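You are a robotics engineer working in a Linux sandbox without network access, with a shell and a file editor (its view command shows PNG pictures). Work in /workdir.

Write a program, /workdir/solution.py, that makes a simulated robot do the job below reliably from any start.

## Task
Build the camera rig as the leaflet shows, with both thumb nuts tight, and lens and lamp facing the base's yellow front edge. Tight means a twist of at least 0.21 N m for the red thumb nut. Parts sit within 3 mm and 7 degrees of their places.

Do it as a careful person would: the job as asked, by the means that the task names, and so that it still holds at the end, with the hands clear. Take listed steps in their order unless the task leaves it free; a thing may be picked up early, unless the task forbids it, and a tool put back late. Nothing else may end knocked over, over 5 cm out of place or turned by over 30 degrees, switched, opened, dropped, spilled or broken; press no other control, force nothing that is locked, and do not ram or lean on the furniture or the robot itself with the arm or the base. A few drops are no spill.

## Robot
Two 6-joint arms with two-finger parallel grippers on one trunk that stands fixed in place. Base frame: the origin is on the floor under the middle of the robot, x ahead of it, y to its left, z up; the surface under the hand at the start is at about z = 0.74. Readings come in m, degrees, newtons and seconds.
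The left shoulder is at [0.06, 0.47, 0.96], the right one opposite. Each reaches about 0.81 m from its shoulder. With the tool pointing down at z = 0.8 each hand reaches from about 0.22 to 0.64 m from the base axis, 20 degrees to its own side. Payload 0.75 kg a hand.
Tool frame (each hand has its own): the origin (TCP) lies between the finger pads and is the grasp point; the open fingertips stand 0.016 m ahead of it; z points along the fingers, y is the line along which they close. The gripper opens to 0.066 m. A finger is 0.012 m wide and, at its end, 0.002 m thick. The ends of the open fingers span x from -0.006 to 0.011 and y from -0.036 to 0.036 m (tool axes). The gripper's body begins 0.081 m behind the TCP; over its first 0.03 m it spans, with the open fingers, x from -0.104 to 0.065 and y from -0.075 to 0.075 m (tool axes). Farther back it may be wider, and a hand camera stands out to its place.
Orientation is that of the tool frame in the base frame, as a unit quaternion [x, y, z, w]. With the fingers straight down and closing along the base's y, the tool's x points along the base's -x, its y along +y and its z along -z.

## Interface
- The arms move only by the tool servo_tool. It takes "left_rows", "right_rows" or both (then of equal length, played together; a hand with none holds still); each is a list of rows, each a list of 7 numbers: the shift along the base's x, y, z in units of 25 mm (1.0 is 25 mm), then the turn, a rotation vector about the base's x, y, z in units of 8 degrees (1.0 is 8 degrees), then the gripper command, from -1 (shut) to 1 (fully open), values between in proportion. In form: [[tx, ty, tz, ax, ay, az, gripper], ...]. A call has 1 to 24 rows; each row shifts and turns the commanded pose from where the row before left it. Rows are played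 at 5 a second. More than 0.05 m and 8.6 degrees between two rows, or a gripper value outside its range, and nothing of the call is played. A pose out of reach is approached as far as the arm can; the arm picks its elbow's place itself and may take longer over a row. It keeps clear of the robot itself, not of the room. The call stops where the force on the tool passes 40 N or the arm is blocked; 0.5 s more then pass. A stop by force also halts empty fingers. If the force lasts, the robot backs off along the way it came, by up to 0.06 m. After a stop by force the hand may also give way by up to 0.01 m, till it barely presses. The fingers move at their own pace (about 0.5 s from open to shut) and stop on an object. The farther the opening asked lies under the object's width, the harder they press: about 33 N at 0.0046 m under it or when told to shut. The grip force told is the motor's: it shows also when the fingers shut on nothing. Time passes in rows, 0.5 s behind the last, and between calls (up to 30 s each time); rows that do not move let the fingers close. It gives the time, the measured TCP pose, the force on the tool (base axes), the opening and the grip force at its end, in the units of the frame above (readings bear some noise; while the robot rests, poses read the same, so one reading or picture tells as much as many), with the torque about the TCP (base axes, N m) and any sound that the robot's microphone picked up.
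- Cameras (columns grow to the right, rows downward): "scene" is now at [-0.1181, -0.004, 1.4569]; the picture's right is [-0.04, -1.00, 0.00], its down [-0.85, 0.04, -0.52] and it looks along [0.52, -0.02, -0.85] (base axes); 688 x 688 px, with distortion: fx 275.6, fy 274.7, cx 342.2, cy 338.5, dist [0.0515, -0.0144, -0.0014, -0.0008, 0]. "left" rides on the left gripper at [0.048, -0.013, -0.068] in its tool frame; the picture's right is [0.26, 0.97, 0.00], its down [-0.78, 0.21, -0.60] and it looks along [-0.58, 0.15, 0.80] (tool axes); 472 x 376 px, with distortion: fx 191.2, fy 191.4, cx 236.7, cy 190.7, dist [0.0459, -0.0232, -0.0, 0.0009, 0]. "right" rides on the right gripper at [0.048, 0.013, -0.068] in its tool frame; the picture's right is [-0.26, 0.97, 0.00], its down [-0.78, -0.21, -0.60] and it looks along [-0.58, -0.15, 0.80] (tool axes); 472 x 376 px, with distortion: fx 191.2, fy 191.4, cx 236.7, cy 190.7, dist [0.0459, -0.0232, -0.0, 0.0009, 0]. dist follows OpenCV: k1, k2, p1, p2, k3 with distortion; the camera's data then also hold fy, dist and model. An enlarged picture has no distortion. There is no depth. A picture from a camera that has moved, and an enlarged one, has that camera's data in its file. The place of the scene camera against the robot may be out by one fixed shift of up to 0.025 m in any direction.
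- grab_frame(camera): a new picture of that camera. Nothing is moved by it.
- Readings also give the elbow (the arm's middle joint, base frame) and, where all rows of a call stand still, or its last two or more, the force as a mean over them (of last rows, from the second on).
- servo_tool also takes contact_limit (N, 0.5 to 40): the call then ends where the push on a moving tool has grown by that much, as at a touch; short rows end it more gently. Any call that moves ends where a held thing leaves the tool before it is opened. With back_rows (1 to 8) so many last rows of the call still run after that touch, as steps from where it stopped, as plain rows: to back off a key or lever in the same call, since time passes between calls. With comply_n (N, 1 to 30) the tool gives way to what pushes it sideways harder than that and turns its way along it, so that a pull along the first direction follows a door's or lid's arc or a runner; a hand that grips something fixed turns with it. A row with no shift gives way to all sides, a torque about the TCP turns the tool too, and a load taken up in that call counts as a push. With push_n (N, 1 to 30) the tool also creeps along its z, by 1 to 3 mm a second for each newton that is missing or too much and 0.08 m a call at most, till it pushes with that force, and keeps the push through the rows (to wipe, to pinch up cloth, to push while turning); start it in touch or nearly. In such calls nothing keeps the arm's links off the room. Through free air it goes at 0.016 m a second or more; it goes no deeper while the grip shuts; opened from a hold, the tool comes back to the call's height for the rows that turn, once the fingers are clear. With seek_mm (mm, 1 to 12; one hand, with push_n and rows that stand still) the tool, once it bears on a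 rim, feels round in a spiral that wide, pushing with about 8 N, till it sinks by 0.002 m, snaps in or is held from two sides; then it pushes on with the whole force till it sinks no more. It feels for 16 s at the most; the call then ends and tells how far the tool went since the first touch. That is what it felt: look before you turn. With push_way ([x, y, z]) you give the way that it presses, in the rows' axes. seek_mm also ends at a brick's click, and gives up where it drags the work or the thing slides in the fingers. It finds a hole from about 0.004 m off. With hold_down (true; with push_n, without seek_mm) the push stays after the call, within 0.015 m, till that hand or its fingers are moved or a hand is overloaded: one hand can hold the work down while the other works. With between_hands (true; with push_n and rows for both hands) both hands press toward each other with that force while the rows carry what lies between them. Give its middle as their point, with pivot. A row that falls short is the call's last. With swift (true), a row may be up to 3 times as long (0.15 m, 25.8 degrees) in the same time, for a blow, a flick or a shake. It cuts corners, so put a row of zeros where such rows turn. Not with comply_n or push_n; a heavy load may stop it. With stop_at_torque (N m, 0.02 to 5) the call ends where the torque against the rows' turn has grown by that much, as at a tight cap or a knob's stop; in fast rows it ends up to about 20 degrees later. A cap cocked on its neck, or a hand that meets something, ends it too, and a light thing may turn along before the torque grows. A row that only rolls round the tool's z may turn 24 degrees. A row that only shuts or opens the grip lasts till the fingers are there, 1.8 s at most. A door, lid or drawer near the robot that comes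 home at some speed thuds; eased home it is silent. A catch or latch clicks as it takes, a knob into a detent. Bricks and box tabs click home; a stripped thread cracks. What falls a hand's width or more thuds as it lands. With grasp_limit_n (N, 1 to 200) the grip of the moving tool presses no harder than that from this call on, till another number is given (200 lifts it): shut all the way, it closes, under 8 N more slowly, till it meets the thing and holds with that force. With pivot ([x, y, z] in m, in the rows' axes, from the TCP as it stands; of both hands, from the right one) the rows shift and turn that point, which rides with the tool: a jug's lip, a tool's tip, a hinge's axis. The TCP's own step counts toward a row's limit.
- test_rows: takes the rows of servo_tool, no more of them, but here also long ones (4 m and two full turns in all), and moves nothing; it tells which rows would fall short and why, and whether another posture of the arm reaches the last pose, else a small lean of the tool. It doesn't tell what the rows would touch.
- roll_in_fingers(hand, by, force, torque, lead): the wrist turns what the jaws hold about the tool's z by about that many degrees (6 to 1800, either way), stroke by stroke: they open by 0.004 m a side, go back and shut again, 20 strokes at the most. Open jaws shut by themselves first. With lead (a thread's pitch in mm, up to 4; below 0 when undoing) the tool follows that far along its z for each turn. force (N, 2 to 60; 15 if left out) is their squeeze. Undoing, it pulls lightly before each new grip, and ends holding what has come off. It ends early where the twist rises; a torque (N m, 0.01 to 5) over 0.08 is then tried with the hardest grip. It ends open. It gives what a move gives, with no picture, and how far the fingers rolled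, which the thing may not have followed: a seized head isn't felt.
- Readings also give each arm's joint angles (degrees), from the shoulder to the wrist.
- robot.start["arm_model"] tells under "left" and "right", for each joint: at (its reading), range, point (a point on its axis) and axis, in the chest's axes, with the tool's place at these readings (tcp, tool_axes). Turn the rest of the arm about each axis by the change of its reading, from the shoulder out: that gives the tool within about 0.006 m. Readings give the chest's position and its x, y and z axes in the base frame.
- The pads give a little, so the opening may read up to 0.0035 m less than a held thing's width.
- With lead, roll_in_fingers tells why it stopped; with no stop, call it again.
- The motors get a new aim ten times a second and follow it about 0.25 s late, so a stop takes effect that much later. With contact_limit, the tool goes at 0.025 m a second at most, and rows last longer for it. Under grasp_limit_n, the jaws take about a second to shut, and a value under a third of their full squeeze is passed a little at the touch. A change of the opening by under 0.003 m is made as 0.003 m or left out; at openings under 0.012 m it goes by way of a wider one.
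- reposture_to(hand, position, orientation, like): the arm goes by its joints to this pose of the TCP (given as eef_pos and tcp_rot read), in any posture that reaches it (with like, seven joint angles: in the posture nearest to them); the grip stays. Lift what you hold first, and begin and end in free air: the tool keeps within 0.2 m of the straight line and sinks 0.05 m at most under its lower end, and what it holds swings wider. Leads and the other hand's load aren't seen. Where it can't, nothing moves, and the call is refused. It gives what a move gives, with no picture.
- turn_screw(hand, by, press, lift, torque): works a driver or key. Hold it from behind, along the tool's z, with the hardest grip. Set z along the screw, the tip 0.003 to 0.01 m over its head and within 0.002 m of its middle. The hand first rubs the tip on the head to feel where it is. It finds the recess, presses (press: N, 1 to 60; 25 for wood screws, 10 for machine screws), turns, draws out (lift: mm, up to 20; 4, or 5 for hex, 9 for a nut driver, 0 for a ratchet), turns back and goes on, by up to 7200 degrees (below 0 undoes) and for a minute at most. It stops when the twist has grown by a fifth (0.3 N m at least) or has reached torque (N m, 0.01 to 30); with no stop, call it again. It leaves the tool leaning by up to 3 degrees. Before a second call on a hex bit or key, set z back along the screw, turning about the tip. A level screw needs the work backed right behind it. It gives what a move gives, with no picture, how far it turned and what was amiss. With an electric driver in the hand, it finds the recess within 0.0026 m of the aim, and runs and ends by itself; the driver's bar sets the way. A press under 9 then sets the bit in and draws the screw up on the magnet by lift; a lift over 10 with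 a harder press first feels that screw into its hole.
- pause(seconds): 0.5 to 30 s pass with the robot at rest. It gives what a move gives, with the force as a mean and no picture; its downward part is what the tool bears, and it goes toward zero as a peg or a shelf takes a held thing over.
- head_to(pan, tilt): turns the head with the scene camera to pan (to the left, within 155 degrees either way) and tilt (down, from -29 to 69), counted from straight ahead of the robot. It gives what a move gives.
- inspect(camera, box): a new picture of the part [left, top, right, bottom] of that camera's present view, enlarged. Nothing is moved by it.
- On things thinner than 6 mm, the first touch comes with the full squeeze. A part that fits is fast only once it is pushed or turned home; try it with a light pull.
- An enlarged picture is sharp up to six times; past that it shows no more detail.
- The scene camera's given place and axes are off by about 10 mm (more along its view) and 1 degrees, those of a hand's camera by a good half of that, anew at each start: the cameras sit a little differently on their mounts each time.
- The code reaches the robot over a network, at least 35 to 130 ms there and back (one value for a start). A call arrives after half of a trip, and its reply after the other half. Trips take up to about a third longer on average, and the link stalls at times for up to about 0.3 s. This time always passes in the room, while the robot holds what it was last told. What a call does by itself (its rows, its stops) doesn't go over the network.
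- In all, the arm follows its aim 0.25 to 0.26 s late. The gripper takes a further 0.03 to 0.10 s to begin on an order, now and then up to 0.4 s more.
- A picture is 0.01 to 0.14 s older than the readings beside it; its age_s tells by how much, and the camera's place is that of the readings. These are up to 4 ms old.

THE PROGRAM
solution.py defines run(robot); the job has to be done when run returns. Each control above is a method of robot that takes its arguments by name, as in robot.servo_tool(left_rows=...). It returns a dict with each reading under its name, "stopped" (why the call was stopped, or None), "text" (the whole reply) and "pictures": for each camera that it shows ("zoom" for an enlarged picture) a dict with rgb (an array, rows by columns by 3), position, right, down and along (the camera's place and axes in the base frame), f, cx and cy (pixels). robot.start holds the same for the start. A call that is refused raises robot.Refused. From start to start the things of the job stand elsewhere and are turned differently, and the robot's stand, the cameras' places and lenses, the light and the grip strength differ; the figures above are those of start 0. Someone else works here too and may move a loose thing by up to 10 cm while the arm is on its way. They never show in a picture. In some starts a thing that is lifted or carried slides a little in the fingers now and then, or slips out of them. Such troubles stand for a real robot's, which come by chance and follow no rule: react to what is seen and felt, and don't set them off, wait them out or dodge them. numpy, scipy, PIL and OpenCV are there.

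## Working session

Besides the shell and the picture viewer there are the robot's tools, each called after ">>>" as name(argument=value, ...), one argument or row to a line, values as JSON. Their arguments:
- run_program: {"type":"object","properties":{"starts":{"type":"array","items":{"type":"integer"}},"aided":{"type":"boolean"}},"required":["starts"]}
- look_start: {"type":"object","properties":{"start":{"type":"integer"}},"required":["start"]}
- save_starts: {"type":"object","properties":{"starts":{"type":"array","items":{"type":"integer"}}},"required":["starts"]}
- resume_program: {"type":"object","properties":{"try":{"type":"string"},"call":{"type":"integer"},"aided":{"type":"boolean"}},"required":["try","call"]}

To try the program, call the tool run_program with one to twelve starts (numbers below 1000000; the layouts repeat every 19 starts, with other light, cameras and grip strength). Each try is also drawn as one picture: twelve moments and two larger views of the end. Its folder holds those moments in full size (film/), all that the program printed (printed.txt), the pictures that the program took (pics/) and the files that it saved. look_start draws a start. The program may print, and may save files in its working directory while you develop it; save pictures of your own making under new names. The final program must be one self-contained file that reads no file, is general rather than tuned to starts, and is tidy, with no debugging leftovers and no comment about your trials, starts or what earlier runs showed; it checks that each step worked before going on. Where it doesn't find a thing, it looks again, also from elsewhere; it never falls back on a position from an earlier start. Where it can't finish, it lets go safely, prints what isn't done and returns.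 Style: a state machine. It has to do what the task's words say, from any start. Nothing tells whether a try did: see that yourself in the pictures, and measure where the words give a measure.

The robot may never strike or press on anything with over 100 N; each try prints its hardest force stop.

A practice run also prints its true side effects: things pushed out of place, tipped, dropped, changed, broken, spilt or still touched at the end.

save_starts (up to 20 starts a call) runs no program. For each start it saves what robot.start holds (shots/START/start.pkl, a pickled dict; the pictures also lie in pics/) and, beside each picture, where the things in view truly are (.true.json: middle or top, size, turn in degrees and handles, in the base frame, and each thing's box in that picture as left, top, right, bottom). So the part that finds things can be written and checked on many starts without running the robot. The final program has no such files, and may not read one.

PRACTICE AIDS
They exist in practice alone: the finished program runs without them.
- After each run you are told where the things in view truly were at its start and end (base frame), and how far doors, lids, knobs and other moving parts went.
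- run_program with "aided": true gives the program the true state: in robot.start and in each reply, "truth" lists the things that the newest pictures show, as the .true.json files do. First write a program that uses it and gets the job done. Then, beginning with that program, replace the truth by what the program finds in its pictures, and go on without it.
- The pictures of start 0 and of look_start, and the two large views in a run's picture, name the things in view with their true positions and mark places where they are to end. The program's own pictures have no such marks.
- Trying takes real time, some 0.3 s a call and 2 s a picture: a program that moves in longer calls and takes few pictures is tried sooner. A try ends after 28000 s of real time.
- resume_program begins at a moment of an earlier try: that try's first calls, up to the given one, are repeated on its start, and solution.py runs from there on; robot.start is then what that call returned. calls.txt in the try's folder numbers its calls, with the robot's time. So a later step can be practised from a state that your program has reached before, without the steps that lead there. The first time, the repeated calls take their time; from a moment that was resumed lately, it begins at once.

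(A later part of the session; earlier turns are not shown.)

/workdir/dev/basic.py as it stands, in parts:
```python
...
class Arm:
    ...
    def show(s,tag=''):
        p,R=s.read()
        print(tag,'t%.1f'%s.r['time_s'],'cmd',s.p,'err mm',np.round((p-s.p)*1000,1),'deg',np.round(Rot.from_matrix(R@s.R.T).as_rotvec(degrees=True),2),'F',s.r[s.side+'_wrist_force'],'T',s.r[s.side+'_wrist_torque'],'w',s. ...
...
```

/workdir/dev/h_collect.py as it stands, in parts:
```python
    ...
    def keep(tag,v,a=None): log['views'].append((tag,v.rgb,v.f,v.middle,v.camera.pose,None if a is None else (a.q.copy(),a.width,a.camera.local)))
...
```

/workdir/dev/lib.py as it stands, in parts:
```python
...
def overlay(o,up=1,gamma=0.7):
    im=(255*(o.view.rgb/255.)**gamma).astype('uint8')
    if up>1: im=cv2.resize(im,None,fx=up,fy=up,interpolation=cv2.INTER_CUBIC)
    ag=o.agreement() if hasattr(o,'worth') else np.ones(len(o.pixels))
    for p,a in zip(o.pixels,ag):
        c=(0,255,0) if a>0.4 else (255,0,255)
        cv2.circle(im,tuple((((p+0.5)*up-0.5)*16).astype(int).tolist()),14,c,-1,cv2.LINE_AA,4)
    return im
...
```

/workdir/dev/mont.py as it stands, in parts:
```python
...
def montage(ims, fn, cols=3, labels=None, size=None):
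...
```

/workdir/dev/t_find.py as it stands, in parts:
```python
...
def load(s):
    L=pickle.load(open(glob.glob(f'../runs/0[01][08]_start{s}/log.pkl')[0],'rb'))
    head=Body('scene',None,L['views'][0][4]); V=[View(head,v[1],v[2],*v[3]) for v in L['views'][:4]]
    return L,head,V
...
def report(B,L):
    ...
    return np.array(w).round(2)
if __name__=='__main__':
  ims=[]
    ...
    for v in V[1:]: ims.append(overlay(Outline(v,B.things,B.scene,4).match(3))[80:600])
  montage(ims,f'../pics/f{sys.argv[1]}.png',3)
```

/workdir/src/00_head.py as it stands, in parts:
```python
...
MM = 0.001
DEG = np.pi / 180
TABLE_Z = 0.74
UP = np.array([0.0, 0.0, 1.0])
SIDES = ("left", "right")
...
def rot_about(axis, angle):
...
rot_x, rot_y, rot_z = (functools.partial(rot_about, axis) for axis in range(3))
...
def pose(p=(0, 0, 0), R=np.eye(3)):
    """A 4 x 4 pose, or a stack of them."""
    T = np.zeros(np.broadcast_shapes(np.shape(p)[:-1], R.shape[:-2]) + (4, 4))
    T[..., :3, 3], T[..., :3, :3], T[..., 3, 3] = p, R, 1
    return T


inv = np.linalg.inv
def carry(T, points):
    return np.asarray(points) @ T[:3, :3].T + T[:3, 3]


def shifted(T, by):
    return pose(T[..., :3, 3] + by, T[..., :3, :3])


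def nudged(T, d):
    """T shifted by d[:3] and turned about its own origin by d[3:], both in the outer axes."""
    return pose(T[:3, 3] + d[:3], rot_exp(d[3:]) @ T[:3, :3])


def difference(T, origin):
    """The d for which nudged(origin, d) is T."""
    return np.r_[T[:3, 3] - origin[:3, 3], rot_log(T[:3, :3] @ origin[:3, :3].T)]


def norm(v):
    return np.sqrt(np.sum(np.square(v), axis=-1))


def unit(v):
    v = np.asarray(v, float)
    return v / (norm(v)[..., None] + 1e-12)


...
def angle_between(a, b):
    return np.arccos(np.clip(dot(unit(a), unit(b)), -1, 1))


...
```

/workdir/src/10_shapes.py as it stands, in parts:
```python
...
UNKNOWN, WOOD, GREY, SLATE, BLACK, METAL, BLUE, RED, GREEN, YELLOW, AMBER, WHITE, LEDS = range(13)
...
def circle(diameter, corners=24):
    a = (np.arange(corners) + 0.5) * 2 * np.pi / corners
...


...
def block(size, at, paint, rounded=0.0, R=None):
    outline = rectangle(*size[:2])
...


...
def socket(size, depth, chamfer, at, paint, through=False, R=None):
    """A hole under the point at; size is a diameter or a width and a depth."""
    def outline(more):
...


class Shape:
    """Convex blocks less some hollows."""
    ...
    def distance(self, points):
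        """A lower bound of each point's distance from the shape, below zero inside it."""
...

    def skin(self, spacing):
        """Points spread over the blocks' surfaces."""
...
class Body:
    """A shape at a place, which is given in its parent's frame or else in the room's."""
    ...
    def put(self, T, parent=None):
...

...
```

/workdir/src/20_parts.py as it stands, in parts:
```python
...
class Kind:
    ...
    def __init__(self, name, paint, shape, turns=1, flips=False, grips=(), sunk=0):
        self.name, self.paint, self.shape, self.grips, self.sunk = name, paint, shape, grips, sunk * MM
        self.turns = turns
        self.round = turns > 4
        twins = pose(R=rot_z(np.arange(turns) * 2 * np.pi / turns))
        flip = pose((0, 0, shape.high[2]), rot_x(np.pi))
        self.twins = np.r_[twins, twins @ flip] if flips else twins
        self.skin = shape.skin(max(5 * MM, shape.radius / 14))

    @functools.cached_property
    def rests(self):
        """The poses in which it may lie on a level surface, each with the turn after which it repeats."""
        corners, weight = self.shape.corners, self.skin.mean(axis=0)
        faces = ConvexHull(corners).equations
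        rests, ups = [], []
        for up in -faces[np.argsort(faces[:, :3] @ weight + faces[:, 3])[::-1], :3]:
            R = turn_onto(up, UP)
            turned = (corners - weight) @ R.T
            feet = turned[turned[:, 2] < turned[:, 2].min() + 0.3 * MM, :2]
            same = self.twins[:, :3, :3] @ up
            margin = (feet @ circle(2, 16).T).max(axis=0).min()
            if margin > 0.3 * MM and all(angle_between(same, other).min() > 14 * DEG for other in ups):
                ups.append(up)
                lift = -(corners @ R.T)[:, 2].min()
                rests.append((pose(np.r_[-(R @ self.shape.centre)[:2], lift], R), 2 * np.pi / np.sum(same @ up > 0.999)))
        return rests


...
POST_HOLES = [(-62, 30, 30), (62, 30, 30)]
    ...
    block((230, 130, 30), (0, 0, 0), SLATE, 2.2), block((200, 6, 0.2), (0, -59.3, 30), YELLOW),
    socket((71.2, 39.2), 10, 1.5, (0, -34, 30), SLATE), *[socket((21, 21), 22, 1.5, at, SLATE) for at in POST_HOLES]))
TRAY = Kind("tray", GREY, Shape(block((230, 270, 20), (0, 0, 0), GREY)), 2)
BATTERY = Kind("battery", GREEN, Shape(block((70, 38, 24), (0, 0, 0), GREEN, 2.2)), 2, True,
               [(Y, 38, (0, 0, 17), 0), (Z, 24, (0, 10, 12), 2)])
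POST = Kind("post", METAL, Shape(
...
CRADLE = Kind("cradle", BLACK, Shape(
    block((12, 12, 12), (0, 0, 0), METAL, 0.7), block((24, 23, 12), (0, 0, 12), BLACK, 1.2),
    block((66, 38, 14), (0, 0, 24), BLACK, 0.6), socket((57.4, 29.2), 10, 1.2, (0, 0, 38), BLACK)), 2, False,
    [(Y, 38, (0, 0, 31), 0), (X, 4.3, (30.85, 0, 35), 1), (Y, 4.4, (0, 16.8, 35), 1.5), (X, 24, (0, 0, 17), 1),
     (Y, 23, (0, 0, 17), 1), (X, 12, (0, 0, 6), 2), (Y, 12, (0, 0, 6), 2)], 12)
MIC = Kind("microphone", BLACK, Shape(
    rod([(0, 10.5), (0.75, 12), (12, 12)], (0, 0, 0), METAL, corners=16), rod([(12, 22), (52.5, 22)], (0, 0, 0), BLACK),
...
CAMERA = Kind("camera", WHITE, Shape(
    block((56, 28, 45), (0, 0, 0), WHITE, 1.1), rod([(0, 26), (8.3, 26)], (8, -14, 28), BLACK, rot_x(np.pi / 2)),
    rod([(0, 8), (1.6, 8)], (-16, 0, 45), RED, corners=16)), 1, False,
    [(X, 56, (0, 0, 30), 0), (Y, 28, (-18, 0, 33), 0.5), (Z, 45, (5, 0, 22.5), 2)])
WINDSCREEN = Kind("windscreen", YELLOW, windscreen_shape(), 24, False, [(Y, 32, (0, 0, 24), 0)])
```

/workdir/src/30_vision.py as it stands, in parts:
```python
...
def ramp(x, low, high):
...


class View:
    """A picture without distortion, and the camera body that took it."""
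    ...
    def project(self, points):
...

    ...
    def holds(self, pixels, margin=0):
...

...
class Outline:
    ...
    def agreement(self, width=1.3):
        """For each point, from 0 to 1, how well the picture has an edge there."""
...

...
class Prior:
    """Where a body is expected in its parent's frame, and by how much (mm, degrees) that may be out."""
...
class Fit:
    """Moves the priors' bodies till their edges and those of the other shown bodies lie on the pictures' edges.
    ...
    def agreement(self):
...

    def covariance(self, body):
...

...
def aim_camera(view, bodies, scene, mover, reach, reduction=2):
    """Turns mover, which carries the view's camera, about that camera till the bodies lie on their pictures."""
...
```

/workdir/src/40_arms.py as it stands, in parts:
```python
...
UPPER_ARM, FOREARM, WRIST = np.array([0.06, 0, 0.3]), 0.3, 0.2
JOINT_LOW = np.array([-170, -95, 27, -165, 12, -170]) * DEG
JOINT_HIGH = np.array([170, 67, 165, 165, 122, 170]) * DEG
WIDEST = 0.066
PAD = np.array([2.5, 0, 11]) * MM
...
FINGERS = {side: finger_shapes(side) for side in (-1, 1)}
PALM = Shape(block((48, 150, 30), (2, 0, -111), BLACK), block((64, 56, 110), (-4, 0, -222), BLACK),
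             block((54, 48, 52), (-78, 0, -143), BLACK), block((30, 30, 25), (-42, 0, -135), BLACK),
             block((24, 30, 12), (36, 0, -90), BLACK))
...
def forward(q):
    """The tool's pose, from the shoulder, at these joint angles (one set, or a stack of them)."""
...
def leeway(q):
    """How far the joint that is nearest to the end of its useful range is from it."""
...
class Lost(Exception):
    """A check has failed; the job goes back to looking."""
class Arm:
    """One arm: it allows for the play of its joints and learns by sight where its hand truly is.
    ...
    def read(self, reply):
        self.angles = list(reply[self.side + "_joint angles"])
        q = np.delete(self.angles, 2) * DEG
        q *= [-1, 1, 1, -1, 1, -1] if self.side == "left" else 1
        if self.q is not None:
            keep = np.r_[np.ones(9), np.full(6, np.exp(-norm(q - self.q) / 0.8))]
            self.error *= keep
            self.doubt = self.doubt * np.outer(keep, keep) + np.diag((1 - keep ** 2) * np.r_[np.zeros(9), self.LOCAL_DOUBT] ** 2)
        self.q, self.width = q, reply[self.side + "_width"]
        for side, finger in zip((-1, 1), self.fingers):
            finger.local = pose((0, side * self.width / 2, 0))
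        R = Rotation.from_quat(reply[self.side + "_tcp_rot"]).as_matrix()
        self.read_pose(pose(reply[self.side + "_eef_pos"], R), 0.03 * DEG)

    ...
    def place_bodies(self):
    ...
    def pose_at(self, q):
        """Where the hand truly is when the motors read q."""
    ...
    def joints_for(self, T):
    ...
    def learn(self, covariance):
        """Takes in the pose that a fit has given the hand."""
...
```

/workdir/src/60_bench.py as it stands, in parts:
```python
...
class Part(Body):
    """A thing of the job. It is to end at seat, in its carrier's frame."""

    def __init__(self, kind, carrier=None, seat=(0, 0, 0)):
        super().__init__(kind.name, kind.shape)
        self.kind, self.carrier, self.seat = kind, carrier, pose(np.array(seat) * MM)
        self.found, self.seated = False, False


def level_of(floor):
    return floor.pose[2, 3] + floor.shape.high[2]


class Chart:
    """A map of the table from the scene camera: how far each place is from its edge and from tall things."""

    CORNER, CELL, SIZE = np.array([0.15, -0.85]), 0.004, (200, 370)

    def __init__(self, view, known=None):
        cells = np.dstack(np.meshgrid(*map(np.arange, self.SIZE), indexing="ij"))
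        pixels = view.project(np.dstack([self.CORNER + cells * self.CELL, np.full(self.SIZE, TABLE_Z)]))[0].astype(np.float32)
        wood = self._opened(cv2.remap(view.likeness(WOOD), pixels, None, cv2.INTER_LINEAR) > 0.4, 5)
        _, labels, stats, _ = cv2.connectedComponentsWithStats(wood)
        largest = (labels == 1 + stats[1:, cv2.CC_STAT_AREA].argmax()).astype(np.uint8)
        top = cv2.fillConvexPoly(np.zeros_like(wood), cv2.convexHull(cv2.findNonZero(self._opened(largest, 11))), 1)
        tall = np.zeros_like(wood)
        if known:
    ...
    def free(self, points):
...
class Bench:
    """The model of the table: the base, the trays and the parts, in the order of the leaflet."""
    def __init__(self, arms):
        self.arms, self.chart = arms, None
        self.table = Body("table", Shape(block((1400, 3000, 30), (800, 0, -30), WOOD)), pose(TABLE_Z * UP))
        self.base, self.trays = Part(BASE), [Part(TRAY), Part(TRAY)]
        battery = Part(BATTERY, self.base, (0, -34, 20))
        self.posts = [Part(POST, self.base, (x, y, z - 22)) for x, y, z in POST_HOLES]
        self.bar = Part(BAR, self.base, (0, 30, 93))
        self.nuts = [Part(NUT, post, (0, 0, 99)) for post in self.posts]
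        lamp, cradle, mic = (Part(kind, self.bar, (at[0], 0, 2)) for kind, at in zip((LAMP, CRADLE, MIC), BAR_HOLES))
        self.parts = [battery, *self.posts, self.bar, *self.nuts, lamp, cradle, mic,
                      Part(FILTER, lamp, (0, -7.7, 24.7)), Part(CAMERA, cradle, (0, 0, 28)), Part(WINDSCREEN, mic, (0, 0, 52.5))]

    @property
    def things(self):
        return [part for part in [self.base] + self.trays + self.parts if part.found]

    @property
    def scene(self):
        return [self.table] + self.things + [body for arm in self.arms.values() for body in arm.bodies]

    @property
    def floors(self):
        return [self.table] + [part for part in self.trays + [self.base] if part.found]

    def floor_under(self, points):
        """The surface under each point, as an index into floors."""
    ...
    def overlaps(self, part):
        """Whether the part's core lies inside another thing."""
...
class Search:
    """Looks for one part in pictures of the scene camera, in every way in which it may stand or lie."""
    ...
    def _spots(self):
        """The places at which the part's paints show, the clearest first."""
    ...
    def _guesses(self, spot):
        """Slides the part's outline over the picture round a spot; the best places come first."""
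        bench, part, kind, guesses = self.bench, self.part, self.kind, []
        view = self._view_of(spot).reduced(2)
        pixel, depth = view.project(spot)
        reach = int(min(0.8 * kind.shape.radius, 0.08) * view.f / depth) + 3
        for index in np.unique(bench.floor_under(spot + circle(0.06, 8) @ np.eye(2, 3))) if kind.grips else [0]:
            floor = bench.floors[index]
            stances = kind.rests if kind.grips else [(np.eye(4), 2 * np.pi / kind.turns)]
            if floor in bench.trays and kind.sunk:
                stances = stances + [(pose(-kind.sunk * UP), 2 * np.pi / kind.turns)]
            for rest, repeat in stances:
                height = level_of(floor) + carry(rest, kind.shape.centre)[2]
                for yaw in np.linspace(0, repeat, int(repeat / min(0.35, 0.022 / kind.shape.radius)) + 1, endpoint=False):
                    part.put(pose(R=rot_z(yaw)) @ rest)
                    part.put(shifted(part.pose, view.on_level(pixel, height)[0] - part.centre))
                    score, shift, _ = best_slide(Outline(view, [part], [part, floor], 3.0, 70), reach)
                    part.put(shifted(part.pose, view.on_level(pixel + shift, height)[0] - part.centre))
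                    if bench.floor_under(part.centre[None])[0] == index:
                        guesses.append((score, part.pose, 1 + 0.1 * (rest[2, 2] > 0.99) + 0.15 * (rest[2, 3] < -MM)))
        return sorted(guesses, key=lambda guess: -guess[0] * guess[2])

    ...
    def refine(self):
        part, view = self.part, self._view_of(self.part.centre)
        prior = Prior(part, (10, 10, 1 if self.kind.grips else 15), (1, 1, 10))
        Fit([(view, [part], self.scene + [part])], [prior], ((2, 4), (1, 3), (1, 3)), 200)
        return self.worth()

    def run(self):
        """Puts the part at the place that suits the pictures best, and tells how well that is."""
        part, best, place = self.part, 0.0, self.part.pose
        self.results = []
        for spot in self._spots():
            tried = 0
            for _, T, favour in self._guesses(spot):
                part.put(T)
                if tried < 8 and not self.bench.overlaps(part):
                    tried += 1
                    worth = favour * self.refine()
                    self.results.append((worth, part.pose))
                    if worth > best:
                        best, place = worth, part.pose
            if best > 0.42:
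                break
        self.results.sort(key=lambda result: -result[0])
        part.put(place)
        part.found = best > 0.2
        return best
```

```bash
cd /workdir
git init -q 2>/dev/null; cat > .gitignore <<'E'
runs/
shots/
pics/
start0/
*.pkl
__pycache__
E
git add -A >/dev/null 2>&1; git commit -qm wip 2>&1 | tail -1
mv src/50_sight.py src/45_cameras.py; mv src/60_bench.py src/50_bench.py
python3 - <<'E'
p='/workdir/src/50_bench.py'; s=open(p).read()
s=s.replace('''        self.found, self.seated = False, False
''','''        self.found, self.seated = False, False
        self.rest, self.rivals = np.eye(4), []

    def lay(self, T):
        """Notes that it lies loose like this: on a level floor, it keeps this height and this lean."""
        self.put(T)
        self.rest = T

    def prior(self, slack=1.0):
        if self.seated:
            home = nudged(self.seat, np.r_[0, 0, 0, 0, 0, difference(self.local, self.seat)[5] * self.kind.round])
            return Prior(self, 0.5 * slack, 0.7 * slack, home)
        if self.parent is not None:
            return Prior(self, np.array([1.5, 0.5, 1.5]) * slack, np.array([1, 3, 1]) * slack)
        turn = difference(self.local, self.rest)[5]
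        level = pose(np.r_[self.local[:2, 3], self.rest[2, 3]], rot_z(turn) @ self.rest[:3, :3])
        if self.kind.grips:
            return Prior(self, np.array([2, 2, 0.5]) * slack, np.array([0.6, 0.6, 2]) * slack, level)
        return Prior(self, (1.5 * slack, 1.5 * slack, 0.2), (0.05, 0.05, 0.7 * slack), level)
''')
a=s.index('    def run(self):')
s=s[:a]+'''    def run(self):
        """Lays the part at the place that suits the pictures best, and notes other places that nearly do."""
        part, results = self.part, [(0.0, self.part.pose)]
        for spot in self._spots():
            tried = 0
            for _, T, favour in self._guesses(spot):
                part.put(T)
                if tried < 8 and not self.bench.overlaps(part):
                    tried += 1
                    worth = favour * self.refine()
                    level = pose(np.r_[part.pose[:2, 3], T[2, 3]], rot_z(difference(part.pose, T)[5]) @ T[:3, :3])
                    results.append((worth, level if self.kind.grips else part.pose))
            results.sort(key=lambda result: -result[0])
            if results[0][0] > 0.42:
                break
        self.results = results
        part.found, part.rivals = results[0][0] > 0.2, []
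        part.lay(results[0][1])
        for worth, T in results[1:]:
            if worth > 0.75 * results[0][0] and all(self.kind.apart(T, other) > 5 * MM for other in [part.pose] + part.rivals):
                part.rivals.append(T)
        return results[0][0]
'''
open(p,'w').write(s)
p='/workdir/src/20_parts.py'; s=open(p).read()
s=s.replace('''    @functools.cached_property
    def rests''','''    def apart(self, T, other):
        """How far the part's corners lie from where they would in the other pose, at the most."""
        corners = self.shape.corners
        twins = other @ self.twins
        return norm(corners @ np.swapaxes(twins[:, :3, :3], 1, 2) + twins[:, None, :3, 3] - carry(T, corners)).max(axis=1).min()

    @functools.cached_property
    def rests''')
open(p,'w').write(s)
E
cat > src/60_sight.py <<'E'


class Sight:
    """Keeps the model in step with what the cameras show."""

    def __init__(self, cameras, bench):
        self.cameras, self.bench = cameras, bench

    def tiles(self):
        return [self.cameras.close_up(self.cameras.head, np.array([[x, y + side, TABLE_Z + 0.02] for x in (0.22, 0.75) for side in (-0.24, 0.24)]))
                for y in (0.34, -0.03, -0.4)]

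    def survey(self):
        """Finds the base and the trays, sets the scene camera right by them, and finds the parts."""
        bench, whole, tiles = self.bench, self.cameras.whole(self.cameras.head), self.tiles()
        large = [bench.base] + bench.trays
        bench.chart = Chart(whole)
        for part in large:
            Search(bench, part, [whole]).run()
            part.rest = pose(TABLE_Z * UP, rot_z(np.arctan2(part.pose[1, 0], part.pose[0, 0])))
        priors = [Prior(whole.camera, (2, 2, 20), (1, 1, 0.1))] + [part.prior(15) for part in large]
        Fit([(view, large, bench.scene) for view in tiles], priors, ((2, 4), (1, 4), (1, 3)))
        bench.chart = Chart(whole, large)
        for part in sorted(bench.parts, key=lambda part: (BLUE, GREEN, RED, AMBER, YELLOW, BLACK, WHITE, METAL).index(part.kind.paint)):
            Search(bench, part, tiles).run()

    def in_view(self, view):
        """The things near a hand's camera that it has before it."""
        things = []
        for thing in self.bench.things:
            pixels, depth = view.project(carry(thing.pose, thing.kind.skin[::7]))
            if np.mean(view.holds(pixels) & (depth > 0.02) & (depth < (0.3 if thing.kind.grips else 0.5))) > 0.1:
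                things.append(thing)
        return things

    def register(self, arm, views):
        scene, things = self.bench.scene, self.in_view(views[0])
        priors = [arm.prior()] + [thing.prior() for thing in things]
        doubt = np.sqrt(np.linalg.inv(priors[0].weight).diagonal())
        reach = 3 * (norm(doubt[3:]) + norm(doubt[:3]) / 0.2) / 1.7
        if reach > 3 * DEG:
            aim_camera(views[0], [thing for thing in things if thing is not arm.held], scene, arm.hand, reach)
            Fit([(views[0], things, scene)], priors[:1], ((4, 4), (2, 6), (2, 4)), 120)
        Fit([(views[0], things, scene)], priors, ((2, 4), (1, 4)), 150)
        fit = Fit([(view, self.in_view(view), scene) for view in views], priors, ((1, 4), (1, 3)), 250)
        arm.learn(fit.covariance(arm.hand))
        return fit
E
cd dev; cat > t_look.py <<'E'
from t_find import *
class FakeCams:
    def __init__(s,V): s.V=V; s.head=V[0].camera; s.k=0
    def whole(s,c): return s.V[0]
    def close_up(s,c,p): s.k+=1; return s.V[s.k]
def setup(s):
    L,head,V=load(s)
    class R: start=pickle.load(open(f'../shots/{s%19}/start.pkl','rb'))
    A={k:Arm(R,k) for k in SIDES}; B=Bench({}); S=Sight(FakeCams(V),B); S.survey(); B.arms=A
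    return L,A,B,S
if __name__=='__main__':
  ims=[]
  for s in map(int,sys.argv[1:]):
    L,A,B,S=setup(s); n=(len(L['views'])-4)//2
    for a in A.values(): a.q=np.array([0.7*(1 if a.side=='left' else -1),-.3,1.5,0,1.5,0]); a.place_bodies()
    for i,(tag,rgb,f,m,T,(q,w,cl)) in enumerate(L['views'][4:]):
        a=A[SIDES[i//n]]; a.camera.local=cl
        rep={a.side+'_joint angles':list(np.insert(q*([-1,1,1,-1,1,-1] if a.side=='left' else 1)/DEG,2,0)),a.side+'_width':w}
        Tq=shifted(forward(q),a.shoulder); rep[a.side+'_eef_pos']=Tq[:3,3]; rep[a.side+'_tcp_rot']=Rotation.from_matrix(Tq[:3,:3]).as_quat(); a.read(rep)
        T0=a.hand.pose; t0=time.time(); v=View(a.camera,rgb,f,*m); fit=S.register(a,[v])
        print(s,a.side[0],'%.2f'%fit.agreement(),(difference(a.hand.pose,T0)*U).round(1),end=' | ' if i%n%3!=2 and i%n!=n-1 else '\n')
        ims.append(overlay(fit.outlines[0]))
        if i%n==n-1: print('   err',(a.error[:6]/DEG).round(1),(a.error[6:12]/MM).round(1),'%.1fs'%(time.time()-t0)); a.q=np.array([0.7*(1 if a.side=='left' else -1),-.3,1.5,0,1.5,0]); a.place_bodies()
    print(report(B,L))
  montage(ims[:20],f'../pics/f{sys.argv[1]}.png',5)
E
(python3 t_look.py 20 21 26 > /tmp/a & python3 t_look.py 22 25 31 >/tmp/b; wait; cat /tmp/a /tmp/b | grep -v '^ *$')
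```

```text
bash: line 142: git: command not found
20 l 0.77 [ 1.5  8.1  4.6  1.7 -1.3  0.2] | 20 l 0.74 [-4.  -2.9 -1.5 -0.5 -0.1  0.1] | 20 l 0.75 [ 1.3  1.1 -1.3  0.1  0.   0.1]
20 l 0.76 [-0.1 -0.6 -0.4 -0.1  0.1  0. ] | 20 l 0.71 [-0.1 -2.3 -1.1 -0.1  0.   0.1]
   err [-0.9  0.3 -0.6  2.1 -0.3 -1.9] [-3.   6.2  1.1  0.2 -1.2 -0.7] 0.1s
20 r 0.74 [ 1.5 -4.2  3.3 -5.8 -2.3  3.2] | 20 r 0.72 [-1.7  0.8 -1.4  0.3  0.2 -0.1] | 20 r 0.73 [ 1.2  1.5  0.9 -0.2  0.1  0. ]
20 r 0.72 [ 0.7  0.  -0.4  0.3 -0.   0. ] | 20 r 0.65 [-0.4 -0.  -0.6  0.1  0.1  0.1]
   err [ 1.4  0.1 -0.1 -6.   0.9 -0.3] [-1.6  8.1  1.8  0.  -0.  -0.4] 0.1s
21 l 0.62 [-0.8  9.6  2.8  3.1  0.5 -1.2] | 21 l 0.69 [-2.3 -8.5 -2.8  0.4 -0.3  0.4] | 21 l 0.69 [ 1.9 -0.5  1.7 -0.2  0.1  0.1]
21 l 0.63 [-0.3  0.1  0.6  0.1  0.2  0.1] | 21 l 0.64 [ 1.2 -0.1 -2.6  0.1 -0.   0.1]
   err [-0.6  0.5 -0.3  2.9  2.2 -0.6] [ 0.9 -6.7  2.4  0.3 -0.1 -1.4] 0.0s
21 r 0.73 [-10.6  -3.1   4.8   4.4   1.8  -3.7] | 21 r 0.76 [ 2.1 -0.8 -1.1 -0.  -0.2 -0. ] | 21 r 0.78 [ 0.2  0.7  0.   0.3 -0.   0. ]
21 r 0.73 [ 1.6  0.9 -0.7 -0.3 -0.3  0.1] | 21 r 0.74 [ 2.  -3.2 -2.   0.1  0.1 -0.5]
   err [-1.7 -0.1 -0.1  5.  -0.6  0.9] [ -8.3 -10.9   2.1   0.3  -1.2  -1. ] 0.1s
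26 l 0.74 [-12.5  -0.8   5.4  -3.    1.3   4.1] | 26 l 0.76 [ 1.6 -0.9 -1.9  0.1 -0.3  0. ] | 26 l 0.71 [ 1.3  1.4 -0.5 -0.6  0.1  0.1]
26 l 0.73 [-0.3 -0.7 -0.3  0.2  0.2  0.1] | 26 l 0.71 [ 0.6 -1.8 -1.8  0.  -0.2  0.2]
   err [ 1.4  0.2 -0.6 -3.3 -0.1 -2. ] [-12.9   2.6   1.6   0.2  -1.   -1. ] 0.0s
26 r 0.74 [-8.2  0.3  4.7  1.9 -1.1  2.7] | 26 r 0.75 [ 1.   0.9 -0.5  0.1 -0.1  0. ] | 26 r 0.75 [-0.3 -1.8 -1.1 -0.1 -0.3  0.1]
26 r 0.74 [ 0.5  0.7 -0.9  0.1  0.2  0.1] | 26 r 0.72 [-0.   0.9  0.4  0.3  0.  -0.2]
   err [ 0.1 -0.  -0.4  1.  -1.6 -2.8] [-12.5  -6.5   1.    0.2   0.5   0.1] 0.0s
22 l 0.71 [ 12.  -13.8   4.1  -1.9  -0.6   1.4] | 22 l 0.73 [ 0.2 -1.8 -0.3 -0.  -0.   0.2] | 22 l 0.72 [ 0.3  1.6 -2.2 -0.2 -0.3  0.1]
22 l 0.63 [-0.1 -1.8  0.7  0.2  0.2 -0.1] | 22 l 0.69 [ 0.7 -0.2 -0.7  0.1 -0.1  0.1]
   err [ 0.3  0.  -0.4 -1.2 -1.2 -1. ] [  8.1 -10.5   0.6   0.1  -0.2  -0.4] 0.0s
22 r 0.75 [ 15.  -16.5   3.   -2.3  -0.4   2.3] | 22 r 0.73 [-1.1 -1.1  0.9  0.2  0.3  0.2] | 22 r 0.77 [-0.3 -1.4 -0.9 -0.2  0.   0.1]
22 r 0.74 [1.5 0.5 0.1 0.3 0.  0.1] | 22 r 0.70 [-0.6  0.8 -1.7  0.2  0.  -0.1]
   err [ 0.5  0.1 -0.2 -2.   0.9 -1.5] [ 15.4 -13.    2.    0.1   0.4  -1. ] 0.0s
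25 l 0.76 [-5.  14.5  5.9 -2.  -0.   2.7] | 25 l 0.74 [-1.  -0.4 -1.6 -0.3 -0.3  0.2] | 25 l 0.75 [ 1.2  2.7 -0.7 -0.3  0.1  0.2]
25 l 0.76 [-0.4 -0.5 -0.4 -0.2 -0.  -0. ] | 25 l 0.74 [ 1.2 -2.  -2.   0.2 -0.1  0.3]
   err [ 1.1  0.2 -0.7 -2.  -0.8 -1.5] [-10.5  18.2   1.4   0.3  -1.1  -1.1] 0.0s
25 r 0.76 [-0.6 10.8  5.4 -0.7  1.7 -2.7] | 25 r 0.74 [-0.5  1.7 -1.2  0.2  0.2 -0. ] | 25 r 0.67 [ 0.9 -0.  -0.1 -0.   0.2  0.2]
25 r 0.73 [-0.7  0.8 -2.1  0.4 -0.1  0.1] | 25 r 0.69 [ 0.2  0.3  0.2  0.3  0.1 -0.2]
   err [ 0.2  0.3 -0.4  0.6  1.8  2.7] [ 6.  11.3  3.4  0.1  0.3 -0. ] 0.1s
31 l 0.72 [-16.3  15.1   5.1  -1.4   1.2  -1.5] | 31 l 0.68 [ 2.6 -0.1 -1.4  0.1 -0.5  0.1] | 31 l 0.68 [ 0.   1.7 -1.3 -0.6 -0.2  0.1]
31 l 0.61 [ 0.2 -0.9  0.3  0.2  0.3 -0.1] | 31 l 0.67 [ 2.  -0.2 -1.7  0.  -0.3  0.2]
   err [ 1.4  0.1 -0.4 -1.8  0.4  3.2] [-17.4  13.4   1.7   0.5  -0.3  -0.9] 0.0s
31 r 0.74 [-7.3 14.3  3.7 -0.2 -1.9  3.3] | 31 r 0.78 [-1.5  0.5 -1.2  0.1  0.1  0. ] | 31 r 0.79 [ 0.8 -0.7 -0.5 -0.1 -0.4 -0. ]
31 r 0.76 [ 1.3 -0.9 -0.7  0.   0.2  0.1] | 31 r 0.76 [-0.4  0.4 -1.4  0.1  0.1 -0.1]
   err [ 1.1  0.2 -0.5 -1.1 -1.3 -1.9] [-11.    8.1   1.    0.    0.2  -0.8] 0.0s
```

```bash
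cd /workdir && python3 - <<'E'
p='src/20_parts.py'; s=open(p).read()
s=s.replace('''        """The poses in which it may lie on a level surface, each with the turn after which it repeats."""''','''        """The poses in which it may lie on a level floor: with the turn after which each repeats, and the lean that tips it."""''')
s=s.replace('''                rests.append((pose(np.r_[-(R @ self.shape.centre)[:2], lift], R), 2 * np.pi / np.sum(same @ up > 0.999)))
''','''                rests.append((pose(np.r_[-(R @ self.shape.centre)[:2], lift], R), 2 * np.pi / np.sum(same @ up > 0.999),
                              np.arctan2(margin, -turned[:, 2].min())))
''')
s=s.replace('''*[socket((21, 21), 22, 1.5, at, SLATE) for at in POST_HOLES]))''','''*[socket((21, 21), 22, 1.5, at, SLATE) for at in POST_HOLES]),
    grips=[(Y, 11.4, (x, -59.3, 26.5), 0) for x in (-20, 0, 20)] + [(Y, 24.5, (x, 52.7, 24), 0) for x in (-62, 62)]
    + [(X, 42.5, (x, 30, 24), 0.3) for x in (-93.7, 93.7)])''')
s=s.replace('''        self.turns = turns
''','''        self.turns, self.large = turns, shape.radius > 0.132
''')
s=s.replace("[(Y, 38, (0, 0, 17), 0), (Z","[(Y, 38, (0, 0, 17.5), 0), (Y, 38, (0, 0, 19.5), 0.5), (Z")
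open(p,'w').write(s)
p='src/50_bench.py'; s=open(p).read()
s=s.replace("        if self.kind.grips:\n","        if not self.kind.large:\n")
s=s.replace("if kind.grips else [0]","if not kind.large else [0]")
s=s.replace("stances = kind.rests if kind.grips else [(np.eye(4), 2 * np.pi / kind.turns)]","stances = [(np.eye(4), 2 * np.pi / kind.turns)] if kind.large else [rest[:2] for rest in kind.rests]")
s=s.replace("(10, 10, 1 if self.kind.grips else 15)","(10, 10, 15 if self.kind.large else 1)")
s=s.replace("level if self.kind.grips else part.pose","part.pose if self.kind.large else level")
open(p,'w').write(s)
p='src/60_sight.py'; s=open(p).read()
s=s.replace("(0.3 if thing.kind.grips else 0.5)","(0.5 if thing.kind.large else 0.3)")
open(p,'w').write(s)
E
grep -n "grips" src/50_bench.py src/60_sight.py
cat > src/70_plan.py <<'E'


# ---------------------------------------------------------------- planning

HOVER = 0.045
PLATFORM = Body("platform", Shape(block((700, 1400, 200), (-185, 0, 650), BLACK)))


@functools.cache
def hand_skin(opening):
    """Points on the hand, and the room that each is to keep."""
    fingers = [np.r_[end.skin(8 * MM), root.skin(18 * MM)] + [0, side * opening / 2, 0] for side, (end, root) in FINGERS.items()]
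    points = np.concatenate(fingers + [PALM.skin(24 * MM), Shape(block((30, 46, 30), (51, 0, -93), BLACK)).skin(16 * MM)])
    return points, np.minimum(1 * MM + 0.09 * (15.5 * MM - points[:, 2]), 15 * MM)


class Grasps:
    """All the ways to hold a kind of part: its pose in the hand, the width, the opening beforehand and a cost."""

    def __init__(self, kind):
        rows = []
        for (axis, width, point, cost), side, step in itertools.product(kind.grips, (-1, 1), range(24)):
            closing, along = side * np.eye(3)[axis], rot_about(axis, step * 15 * DEG)[:, axis - 1]
            R = np.c_[np.cross(closing, along), closing, along]
            hand = pose(np.array(point) * MM - R @ PAD, R)
            for gap in (7, 4):
                opening = min((width + 2 * gap) * MM, WIDEST)
                (points, room), shut = hand_skin(opening), hand_skin(width * MM)[0]
                if (kind.shape.distance(carry(hand, points)) > 0.6 * room).all() and kind.shape.distance(carry(hand, shut)).min() > -0.8 * MM:
                    rows.append((inv(hand), width * MM, opening, cost + 0.1 * (7 - gap)))
                    break
        self.holds, self.widths, self.openings, self.costs = map(np.array, zip(*rows))


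grasps_of = functools.cache(Grasps)


class Move:
    """One pick and set-down: the arm, the part's pose in its hand, and where the part goes (None is its seat)."""

    def __init__(self, part, arm, index, twin, goal_twin, spot, cost):
        grasps = grasps_of(part.kind)
        self.part, self.arm, self.spot, self.cost = part, arm, spot, cost
        self.hold = grasps.holds[index] @ inv(part.kind.twins[twin])
        self.twist = part.kind.twins[goal_twin] @ inv(part.kind.twins[twin])
        self.width, self.opening = grasps.widths[index], grasps.openings[index]

    @property
    def goal(self):
        return (self.part.home if self.spot is None else self.spot) @ self.twist


class Planner:
    """Chooses grasps, resting places and ways that keep the arm in reach and off everything."""

    def __init__(self, bench):
        self.bench = bench

    def clearance(self, points, room, but=()):
        """For each set of points, by how much the nearest of them keeps more than its room."""
        bench, flat = self.bench, points.reshape(-1, 3)
        far = np.minimum(flat[:, 2] - TABLE_Z, np.maximum(bench.chart.at(bench.chart.from_tall, flat), flat[:, 2] - TABLE_Z - 0.28))
        for thing in bench.things + [PLATFORM]:
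            if thing not in but:
                local = carry(inv(thing.pose), flat)
                near = np.flatnonzero(np.all(np.abs(local - thing.shape.centre) < thing.shape.high - thing.shape.centre + 0.035, axis=1))
                if len(near):
                    far[near] = np.minimum(far[near], thing.shape.distance(local[near]))
        return np.minimum((far.reshape(points.shape[:-1]) - room).min(axis=-1), 0.02)

    def arm_clearance(self, arm, q, opening, but=()):
        points, room = hand_skin(opening)
        T = arm.pose_at(q)
        wrist, fore = T[:, :3, 3] - WRIST * T[:, :3, 2], (rot_z(q[:, 0]) @ rot_y(q[:, 1] + q[:, 2]))[..., 2]
        forearm = wrist[:, None] - fore[:, None] * np.linspace(0, FOREARM, 10)[:, None]
        points = np.concatenate([points @ np.swapaxes(T[:, :3, :3], 1, 2) + T[:, None, :3, 3], forearm], axis=1)
        return self.clearance(points, np.r_[room, np.full(10, 0.034)], but)

    def posture_costs(self, arm, hands, lift):
        """What it costs to have the hand in these poses and a bit above them: leaning, bad sight, stretched joints."""
        q = arm.joints_for(np.array([hands, shifted(hands, lift * UP)]))
        spare = leeway(q).min(axis=0)
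        lean = np.arccos(np.clip(-hands[..., 2, 2], -1, 1))
        costs = (lean / (55 * DEG)) ** 2 + 1.5 * np.maximum(hands[..., 2, 0], 0) + ramp(spare, 25 * DEG, 0) ** 2
        return np.where((spare > 0) & (lean < 100 * DEG) & (np.abs(q[1] - q[0]).max(axis=-1) < 30 * DEG), costs, np.inf)

    def site_costs(self, arm, part, T, lift, wanted=True):
        """For each grasp, the least cost of having the part at T, and the twin of the part that gives it."""
        grasps = grasps_of(part.kind)
        hands = T @ part.kind.twins @ inv(grasps.holds)[:, None]
        costs = np.where(np.reshape(wanted, (-1, 1)), self.posture_costs(arm, hands, lift), np.inf)
        if part.kind.round:
            costs[costs > np.sort(costs, axis=1)[:, 7:8]] = np.inf
        for opening in np.unique(grasps.openings):
            which = np.isfinite(costs) & (grasps.openings == opening)[:, None]
            for height in (0, lift / 2, lift):
                if which.any():
                    clear = self.arm_clearance(arm, arm.joints_for(shifted(hands[which], height * UP)), opening, [part])
                    costs[which] += np.where(clear > 0, 0.3 * ramp(clear, 4 * MM, 0), np.inf)
                    which &= np.isfinite(costs)
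        return costs.min(axis=1), costs.argmin(axis=1)

    def _best(self, part, arm, start, end, spot):
        total = grasps_of(part.kind).costs + start[0] + end[0]
        index = total.argmin()
        return Move(part, arm, index, start[1][index], end[1][index], spot, total[index])

    def move_for(self, part):
        """The next move for a part: straight to its seat, or else to a place from which it can get there."""
        arms = list(self.bench.arms.values())
        picks = {arm: self.site_costs(arm, part, part.pose, HOVER) for arm in arms}
        places = {arm: self.site_costs(arm, part, part.home, part.depth + 0.02) for arm in arms}
        best = min((self._best(part, arm, picks[arm], places[arm], None) for arm in arms), key=lambda move: move.cost)
        if best.cost > 5:
            least = best.cost
            for spot, cost in self._halts(part):
                there = {arm: self.site_costs(arm, part, spot, HOVER, np.isfinite(picks[arm][0]) | np.isfinite(places[arm][0])) for arm in arms}
                first = min((self._best(part, arm, picks[arm], there[arm], spot) for arm in arms), key=lambda move: move.cost)
                cost += 2.5 + first.cost + min(self._best(part, arm, there[arm], places[arm], None).cost for arm in arms)
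                if cost < least:
                    best, least = first, cost
        if not np.isfinite(best.cost):
            raise Lost(f"no way to take the {part.name} to its place")
        return best

    def free_spots(self, part):
        """Roomy places on the table, a tray or the base: one handy for both arms, and one for the arm nearest to the part."""
        bench, size = self.bench, min(part.shape.radius, 0.06)
        grid = np.mgrid[0.27:0.56:0.015, -0.6:0.42:0.015, 0:1].reshape(3, -1).T
        grid[:, 2] = np.array([level_of(floor) for floor in bench.floors])[bench.floor_under(grid)]
        disc = np.concatenate([circle(2 * share * size + 0.012, 12) for share in (0.3, 0.7, 1)]) @ np.eye(2, 3)
        points = grid[:, None] + disc
        level = np.abs(self.clearance(points.reshape(-1, 1, 3) + MM * UP, MM, [part])).reshape(len(grid), -1).max(axis=1) < 0.6 * MM
        grid = grid[level & (bench.chart.free(grid) > size + 0.04)]
        room = self.clearance(grid[:, None] + 0.022 * UP + circle(2 * size + 0.05, 16) @ np.eye(2, 3), 0, [part])
        far = np.array([norm(grid[:, :2] - arm.shoulder[:2]) for arm in bench.arms.values()])
        own = far[np.argmin([norm(part.centre - arm.shoulder) for arm in bench.arms.values()])]
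        return [grid[np.argmin(cost - 3 * room)] for cost in (far.max(axis=0), np.abs(own - 0.4)) if len(grid)]

    def _halts(self, part):
        """Poses in which the part may be laid down on its way, each with a cost."""
        for spot in self.free_spots(part):
            for rest, repeat, steady in part.kind.rests:
                for yaw in np.arange(0, repeat - 0.01, 30 * DEG):
                    T = pose(spot, rot_z(yaw)) @ rest
                    if steady > 7 * DEG and self.clearance(carry(T, part.kind.skin)[None] + 0.01 * UP, 0.005, [part]) > 0:
                        yield T, 0.25 / steady

    def route(self, arm, goal):
        """Joint angles that lead to the goal, over whatever stands between."""
        ends, tried = np.array([arm.hand.pose, goal]), []
        for rise, draw in ((0, 0), (0.02, 0), (0.05, 0), (0.09, 0.03), (0.14, 0.06), (0.2, 0.1), (0.27, 0.15)):
            over = shifted(ends, draw * unit((arm.shoulder - ends[:, :3, 3]) * [1, 1, 0]))
            over[:, 2, 3] = np.maximum(ends[:, 2, 3], ends[:, 2, 3].min() + rise)
            way = np.vstack([arm.q, np.clip(arm.joints_for(over), JOINT_LOW, JOINT_HIGH), arm.joints_for(goal)])
            q = np.concatenate([np.linspace(a, b, int(np.abs(b - a).max() / (1.5 * DEG)) + 2) for a, b in zip(way, way[1:])])
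            T = arm.pose_at(q)
            clear = self.arm_clearance(arm, q, arm.opening, [arm.held])
            if arm.held:
                load = T @ arm.held.local
                points = arm.held.kind.skin[::2] @ np.swapaxes(load[:, :3, :3], 1, 2) + load[:, None, :3, 3]
                clear = np.minimum(clear, self.clearance(points, 3 * MM, [arm.held]))
            gone = norm(T[:, None, :3, 3] - ends[:, :3, 3]) + 0.05 * np.abs(q[:, None] - way[[0, -1]]).max(axis=-1)
            wanted = np.minimum((np.minimum(clear[[0, -1]], 0.004) - MM + 0.25 * gone).min(axis=1), 0.015)
            tried.append(((clear - wanted).min(), way[1:]))
            if tried[-1][0] >= 0:
                break
        return max(tried, key=lambda route: route[0])[1]
E
python3 - <<'E'
p='/workdir/src/50_bench.py'; s=open(p).read()
s=s.replace('''    """A thing of the job. It is to end at seat, in its carrier's frame."""

    def __init__(self, kind, carrier=None, seat=(0, 0, 0)):
        super().__init__(kind.name, kind.shape)
        self.kind, self.carrier, self.seat = kind, carrier, pose(np.array(seat) * MM)
''','''    """A thing of the job. It is to end at seat, in its carrier's frame, going the last depth mm inside a fit."""

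    def __init__(self, kind, carrier=None, seat=(0, 0, 0), depth=0):
        super().__init__(kind.name, kind.shape)
        self.kind, self.carrier, self.seat, self.depth = kind, carrier, pose(np.array(seat) * MM), depth * MM
''')
s=s.replace('''    def lay(self, T):''','''    @property
    def home(self):
        return self.carrier.pose @ self.seat

    def lay(self, T):''')
s=s.replace("(0, -34, 20))","(0, -34, 20), 10)").replace("(x, y, z - 22))","(x, y, z - 22), 22)").replace("(0, 30, 93))","(0, 30, 93), 24)").replace("(0, 0, 99))","(0, 0, 99), 10)").replace("(at[0], 0, 2))","(at[0], 0, 2), 12)")
s=s.replace("(0, -7.7, 24.7)), Part(CAMERA, cradle, (0, 0, 28)), Part(WINDSCREEN, mic, (0, 0, 52.5))]","(0, -7.7, 24.7), 43), Part(CAMERA, cradle, (0, 0, 28), 10),\n                      Part(WINDSCREEN, mic, (0, 0, 52.5), 26.5)]")
open(p,'w').write(s)
E
cd dev; cat > t_grasp.py <<'E'
from t_look import *
def desc(m):
    a=m.arm; H0=m.part.pose@inv(m.hold); H1=m.goal@inv(m.hold)
    f=lambda H:'%d%s'%(angle_between(H[:3,2],-UP)/DEG,'^' if H[2,0]>0.1 else '')
    return '%s:%s%s %s>%s w%d c%.1f'%(m.part.name[:3],a.side[0].upper(),'*' if m.spot is not None else '',f(H0),f(H1),m.width/MM,m.cost)
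def rehearse(B):
    P=Planner(B); out=[]
    for p in B.parts:
        for k in range(3):
            t0=time.time()
            try: m=P.move_for(p)
            except Lost as e: out.append(p.name[:3]+':NONE'); p.put(p.home,p.carrier); break
            out.append(desc(m)+(' %.0fs'%(time.time()-t0) if time.time()-t0>2 else ''))
            if m.spot is None: p.put(p.home,p.carrier); break
            p.lay(m.goal)
    return ' | '.join(out)
if __name__=='__main__':
  for k in set(KINDS.values())-{TRAY}: print(k.name,k.large,len(grasps_of(k).holds),end='; ')
  print(len(hand_skin(0.05)[0]))
  for s in map(int,sys.argv[1:]):
    L,A,B,S=setup(s); print(s,rehearse(B),flush=True)
E
(python3 t_grasp.py 20 21 > /tmp/a & python3 t_grasp.py 25 26 >/tmp/b; wait; cat /tmp/a /tmp/b | grep -v '^ *$')
```

```text
windscreen False 48; camera False 126; filter False 96; microphone False 96; lamp False 105; nut False 48; cradle False 106; base True 14; post False 96; bar False 40; battery False 144; 645
20 bat:R 0>0 w38 c0.2 | pos:L 15>15 w20 c0.5 | pos:NONE | bar:L 29^>30^ w28 c3.3 | nut:L 14>15 w28 c0.4 | nut:L 44>45 w28 c1.9 | lam:L 15>15 w16 c0.1 | cra:R 14>15 w38 c1.0 | mic:R 30>30 w22 c0.6 | fil:L 15>15 w4 c0.6 | cam:R 14>14 w56 c0.3 | win:R 29>30 w32 c0.6
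21 bat:R 15>14 w38 c1.2 | pos:L 30>30 w20 c0.9 | pos:L* 15>14 w20 c0.2 3s | pos:R 29>30 w20 c0.7 | bar:NONE | nut:L 29>30 w28 c0.9 | nut:L 44>45 w28 c2.2 | lam:L 30>30 w16 c0.8 | cra:NONE | mic:R 30^>59 w22 c2.2 | fil:L 30>30 w4 c1.2 | cam:R 44>45 w56 c1.9 | win:R 14>15 w32 c0.2
windscreen False 48; camera False 126; filter False 96; microphone False 96; lamp False 105; nut False 48; cradle False 106; base True 14; post False 96; bar False 40; battery False 144; 645
25 bat:R 0>0 w38 c0.2 | pos:L 30>30 w20 c1.2 | pos:L* 15>15 w20 c0.2 2s | pos:R 0>0 w20 c0.0 | bar:NONE | nut:L 29>30 w28 c1.1 | nut:R 29>29 w28 c1.3 | lam:L 30>30 w58 c1.3 | cra:NONE | mic:R 0>0 w22 c0.0 | fil:L 30>30 w50 c1.9 | cam:R 0>0 w56 c0.2 | win:R 0>0 w32 c0.0
26 bat:R 14>15 w38 c0.7 | pos:L 30>30 w20 c1.2 | pos:L* 15>14 w20 c0.2 | pos:R 14>15 w20 c0.3 | bar:L* 29^>30^ w28 c3.3 | bar:R 29>30 w28 c1.3 | nut:L 29>30 w28 c1.1 | nut:R 44>45 w28 c2.3 | lam:L 30>30 w58 c1.3 | cra:R* 46^>15 w4 c3.1 | cra:R 29>30 w38 c0.8 | mic:R 15>15 w22 c0.1 | fil:L 30>30 w50 c1.9 | cam:R 30^>30^ w28 c3.5 | win:R 14>15 w32 c0.1
```

```bash
cd /workdir && python3 - <<'E'
p='src/20_parts.py'; s=open(p).read()
s=s.replace("shape.radius > 0.132","paint in (SLATE, GREY)")
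a=s.index("    [(Y, 38, (0, 0, 31), 0), (X, 4.3"); b=s.index("MIC = Kind")
s=s[:a]+'''    [(Y, 38, (0, 0, 31), 0), (Y, 4.4, (0, 16.8, 35), 1.5), (Z, 14, (0, 17, 31), 1.5), (Z, 14, (26, 17, 31), 2)]
    + [(X, 4.3, (30.85, y, 35), 0.8) for y in (-7, 0, 7)] + [(X, 24, (0, 7, 15), 0.8), (Y, 23, (0, 0, 16), 1), (X, 12, (0, 0, 6), 1.5)], 12)
'''+s[b:]
open(p,'w').write(s)
E
cd dev; cat > t_cr.py <<'E'
from t_grasp import *
print([(int(angle_between(r[0][:3,2],UP)/DEG),int(r[2]/DEG)) for r in CRADLE.rests])
G=grasps_of(CRADLE)
for s in map(int,sys.argv[1:]):
    L,A,B,S=setup(s); P=Planner(B); p=B.parts[7]; a=A['right']
    c,t=P.site_costs(a,p,p.pose,HOVER)
    print(s,p.centre,'up',p.pose[:3,2],{float(round(w*1000,1)):c[G.widths==w].min().round(1).item() for w in np.unique(G.widths)}, P.free_spots(p))
E
python3 t_cr.py 21 25 26 22 27 29 33 35
```

```text
[(179, 62), (61, 35), (89, 25), (41, 27), (0, 14), (89, 11)]
21 [ 0.603 -0.178  0.754] up [0.401 0.783 0.476] {4.3: inf, 4.4: inf, 12.0: inf, 14.0: 0.3, 23.0: inf, 24.0: inf, 38.0: inf} [array([0.3 , 0.  , 0.74]), array([ 0.3 , -0.15,  0.74])]
25 [ 0.589 -0.33   0.754] up [0.867 0.145 0.476] {4.3: inf, 4.4: inf, 12.0: inf, 14.0: 0.4, 23.0: inf, 24.0: inf, 38.0: inf} [array([0.3 , 0.  , 0.74]), array([ 0.435, -0.6  ,  0.74 ])]
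26 [ 0.346 -0.214  0.754] up [0.065 0.877 0.476] {4.3: 2.0, 4.4: 1.9, 12.0: inf, 14.0: 0.4, 23.0: inf, 24.0: inf, 38.0: inf} [array([0.3 , 0.  , 0.74]), array([ 0.3 , -0.15,  0.74])]
22 [ 0.714 -0.205  0.758] up [0.372 0.55  0.747] {4.3: inf, 4.4: inf, 12.0: inf, 14.0: 1.3, 23.0: inf, 24.0: inf, 38.0: inf} [array([0.495, 0.   , 0.77 ]), array([ 0.45, -0.48,  0.74])]
27 [ 0.314 -0.157  0.759] up [0.281 0.96  0.   ] {4.3: inf, 4.4: inf, 12.0: 0.4, 14.0: 0.0, 23.0: inf, 24.0: 0.4, 38.0: inf} [array([0.3 , 0.  , 0.74]), array([ 0.45, -0.54,  0.74])]
29 [ 0.567 -0.279  0.758] up [-0.059  0.662  0.747] {4.3: 1.3, 4.4: 1.3, 12.0: inf, 14.0: 0.9, 23.0: inf, 24.0: inf, 38.0: 0.1} [array([ 0.3 , -0.03,  0.74]), array([ 0.435, -0.6  ,  0.74 ])]
33 [ 0.555 -0.341  0.754] up [0.085 0.875 0.476] {4.3: inf, 4.4: inf, 12.0: inf, 14.0: 0.3, 23.0: inf, 24.0: inf, 38.0: inf} [array([0.33, 0.  , 0.74]), array([ 0.315, -0.165,  0.74 ])]
35 [ 0.656 -0.452  0.754] up [ 0.866 -0.15   0.476] {4.3: inf, 4.4: inf, 12.0: inf, 14.0: 0.4, 23.0: inf, 24.0: inf, 38.0: inf} [array([0.3 , 0.  , 0.74]), array([ 0.3 , -0.15,  0.74])]
```

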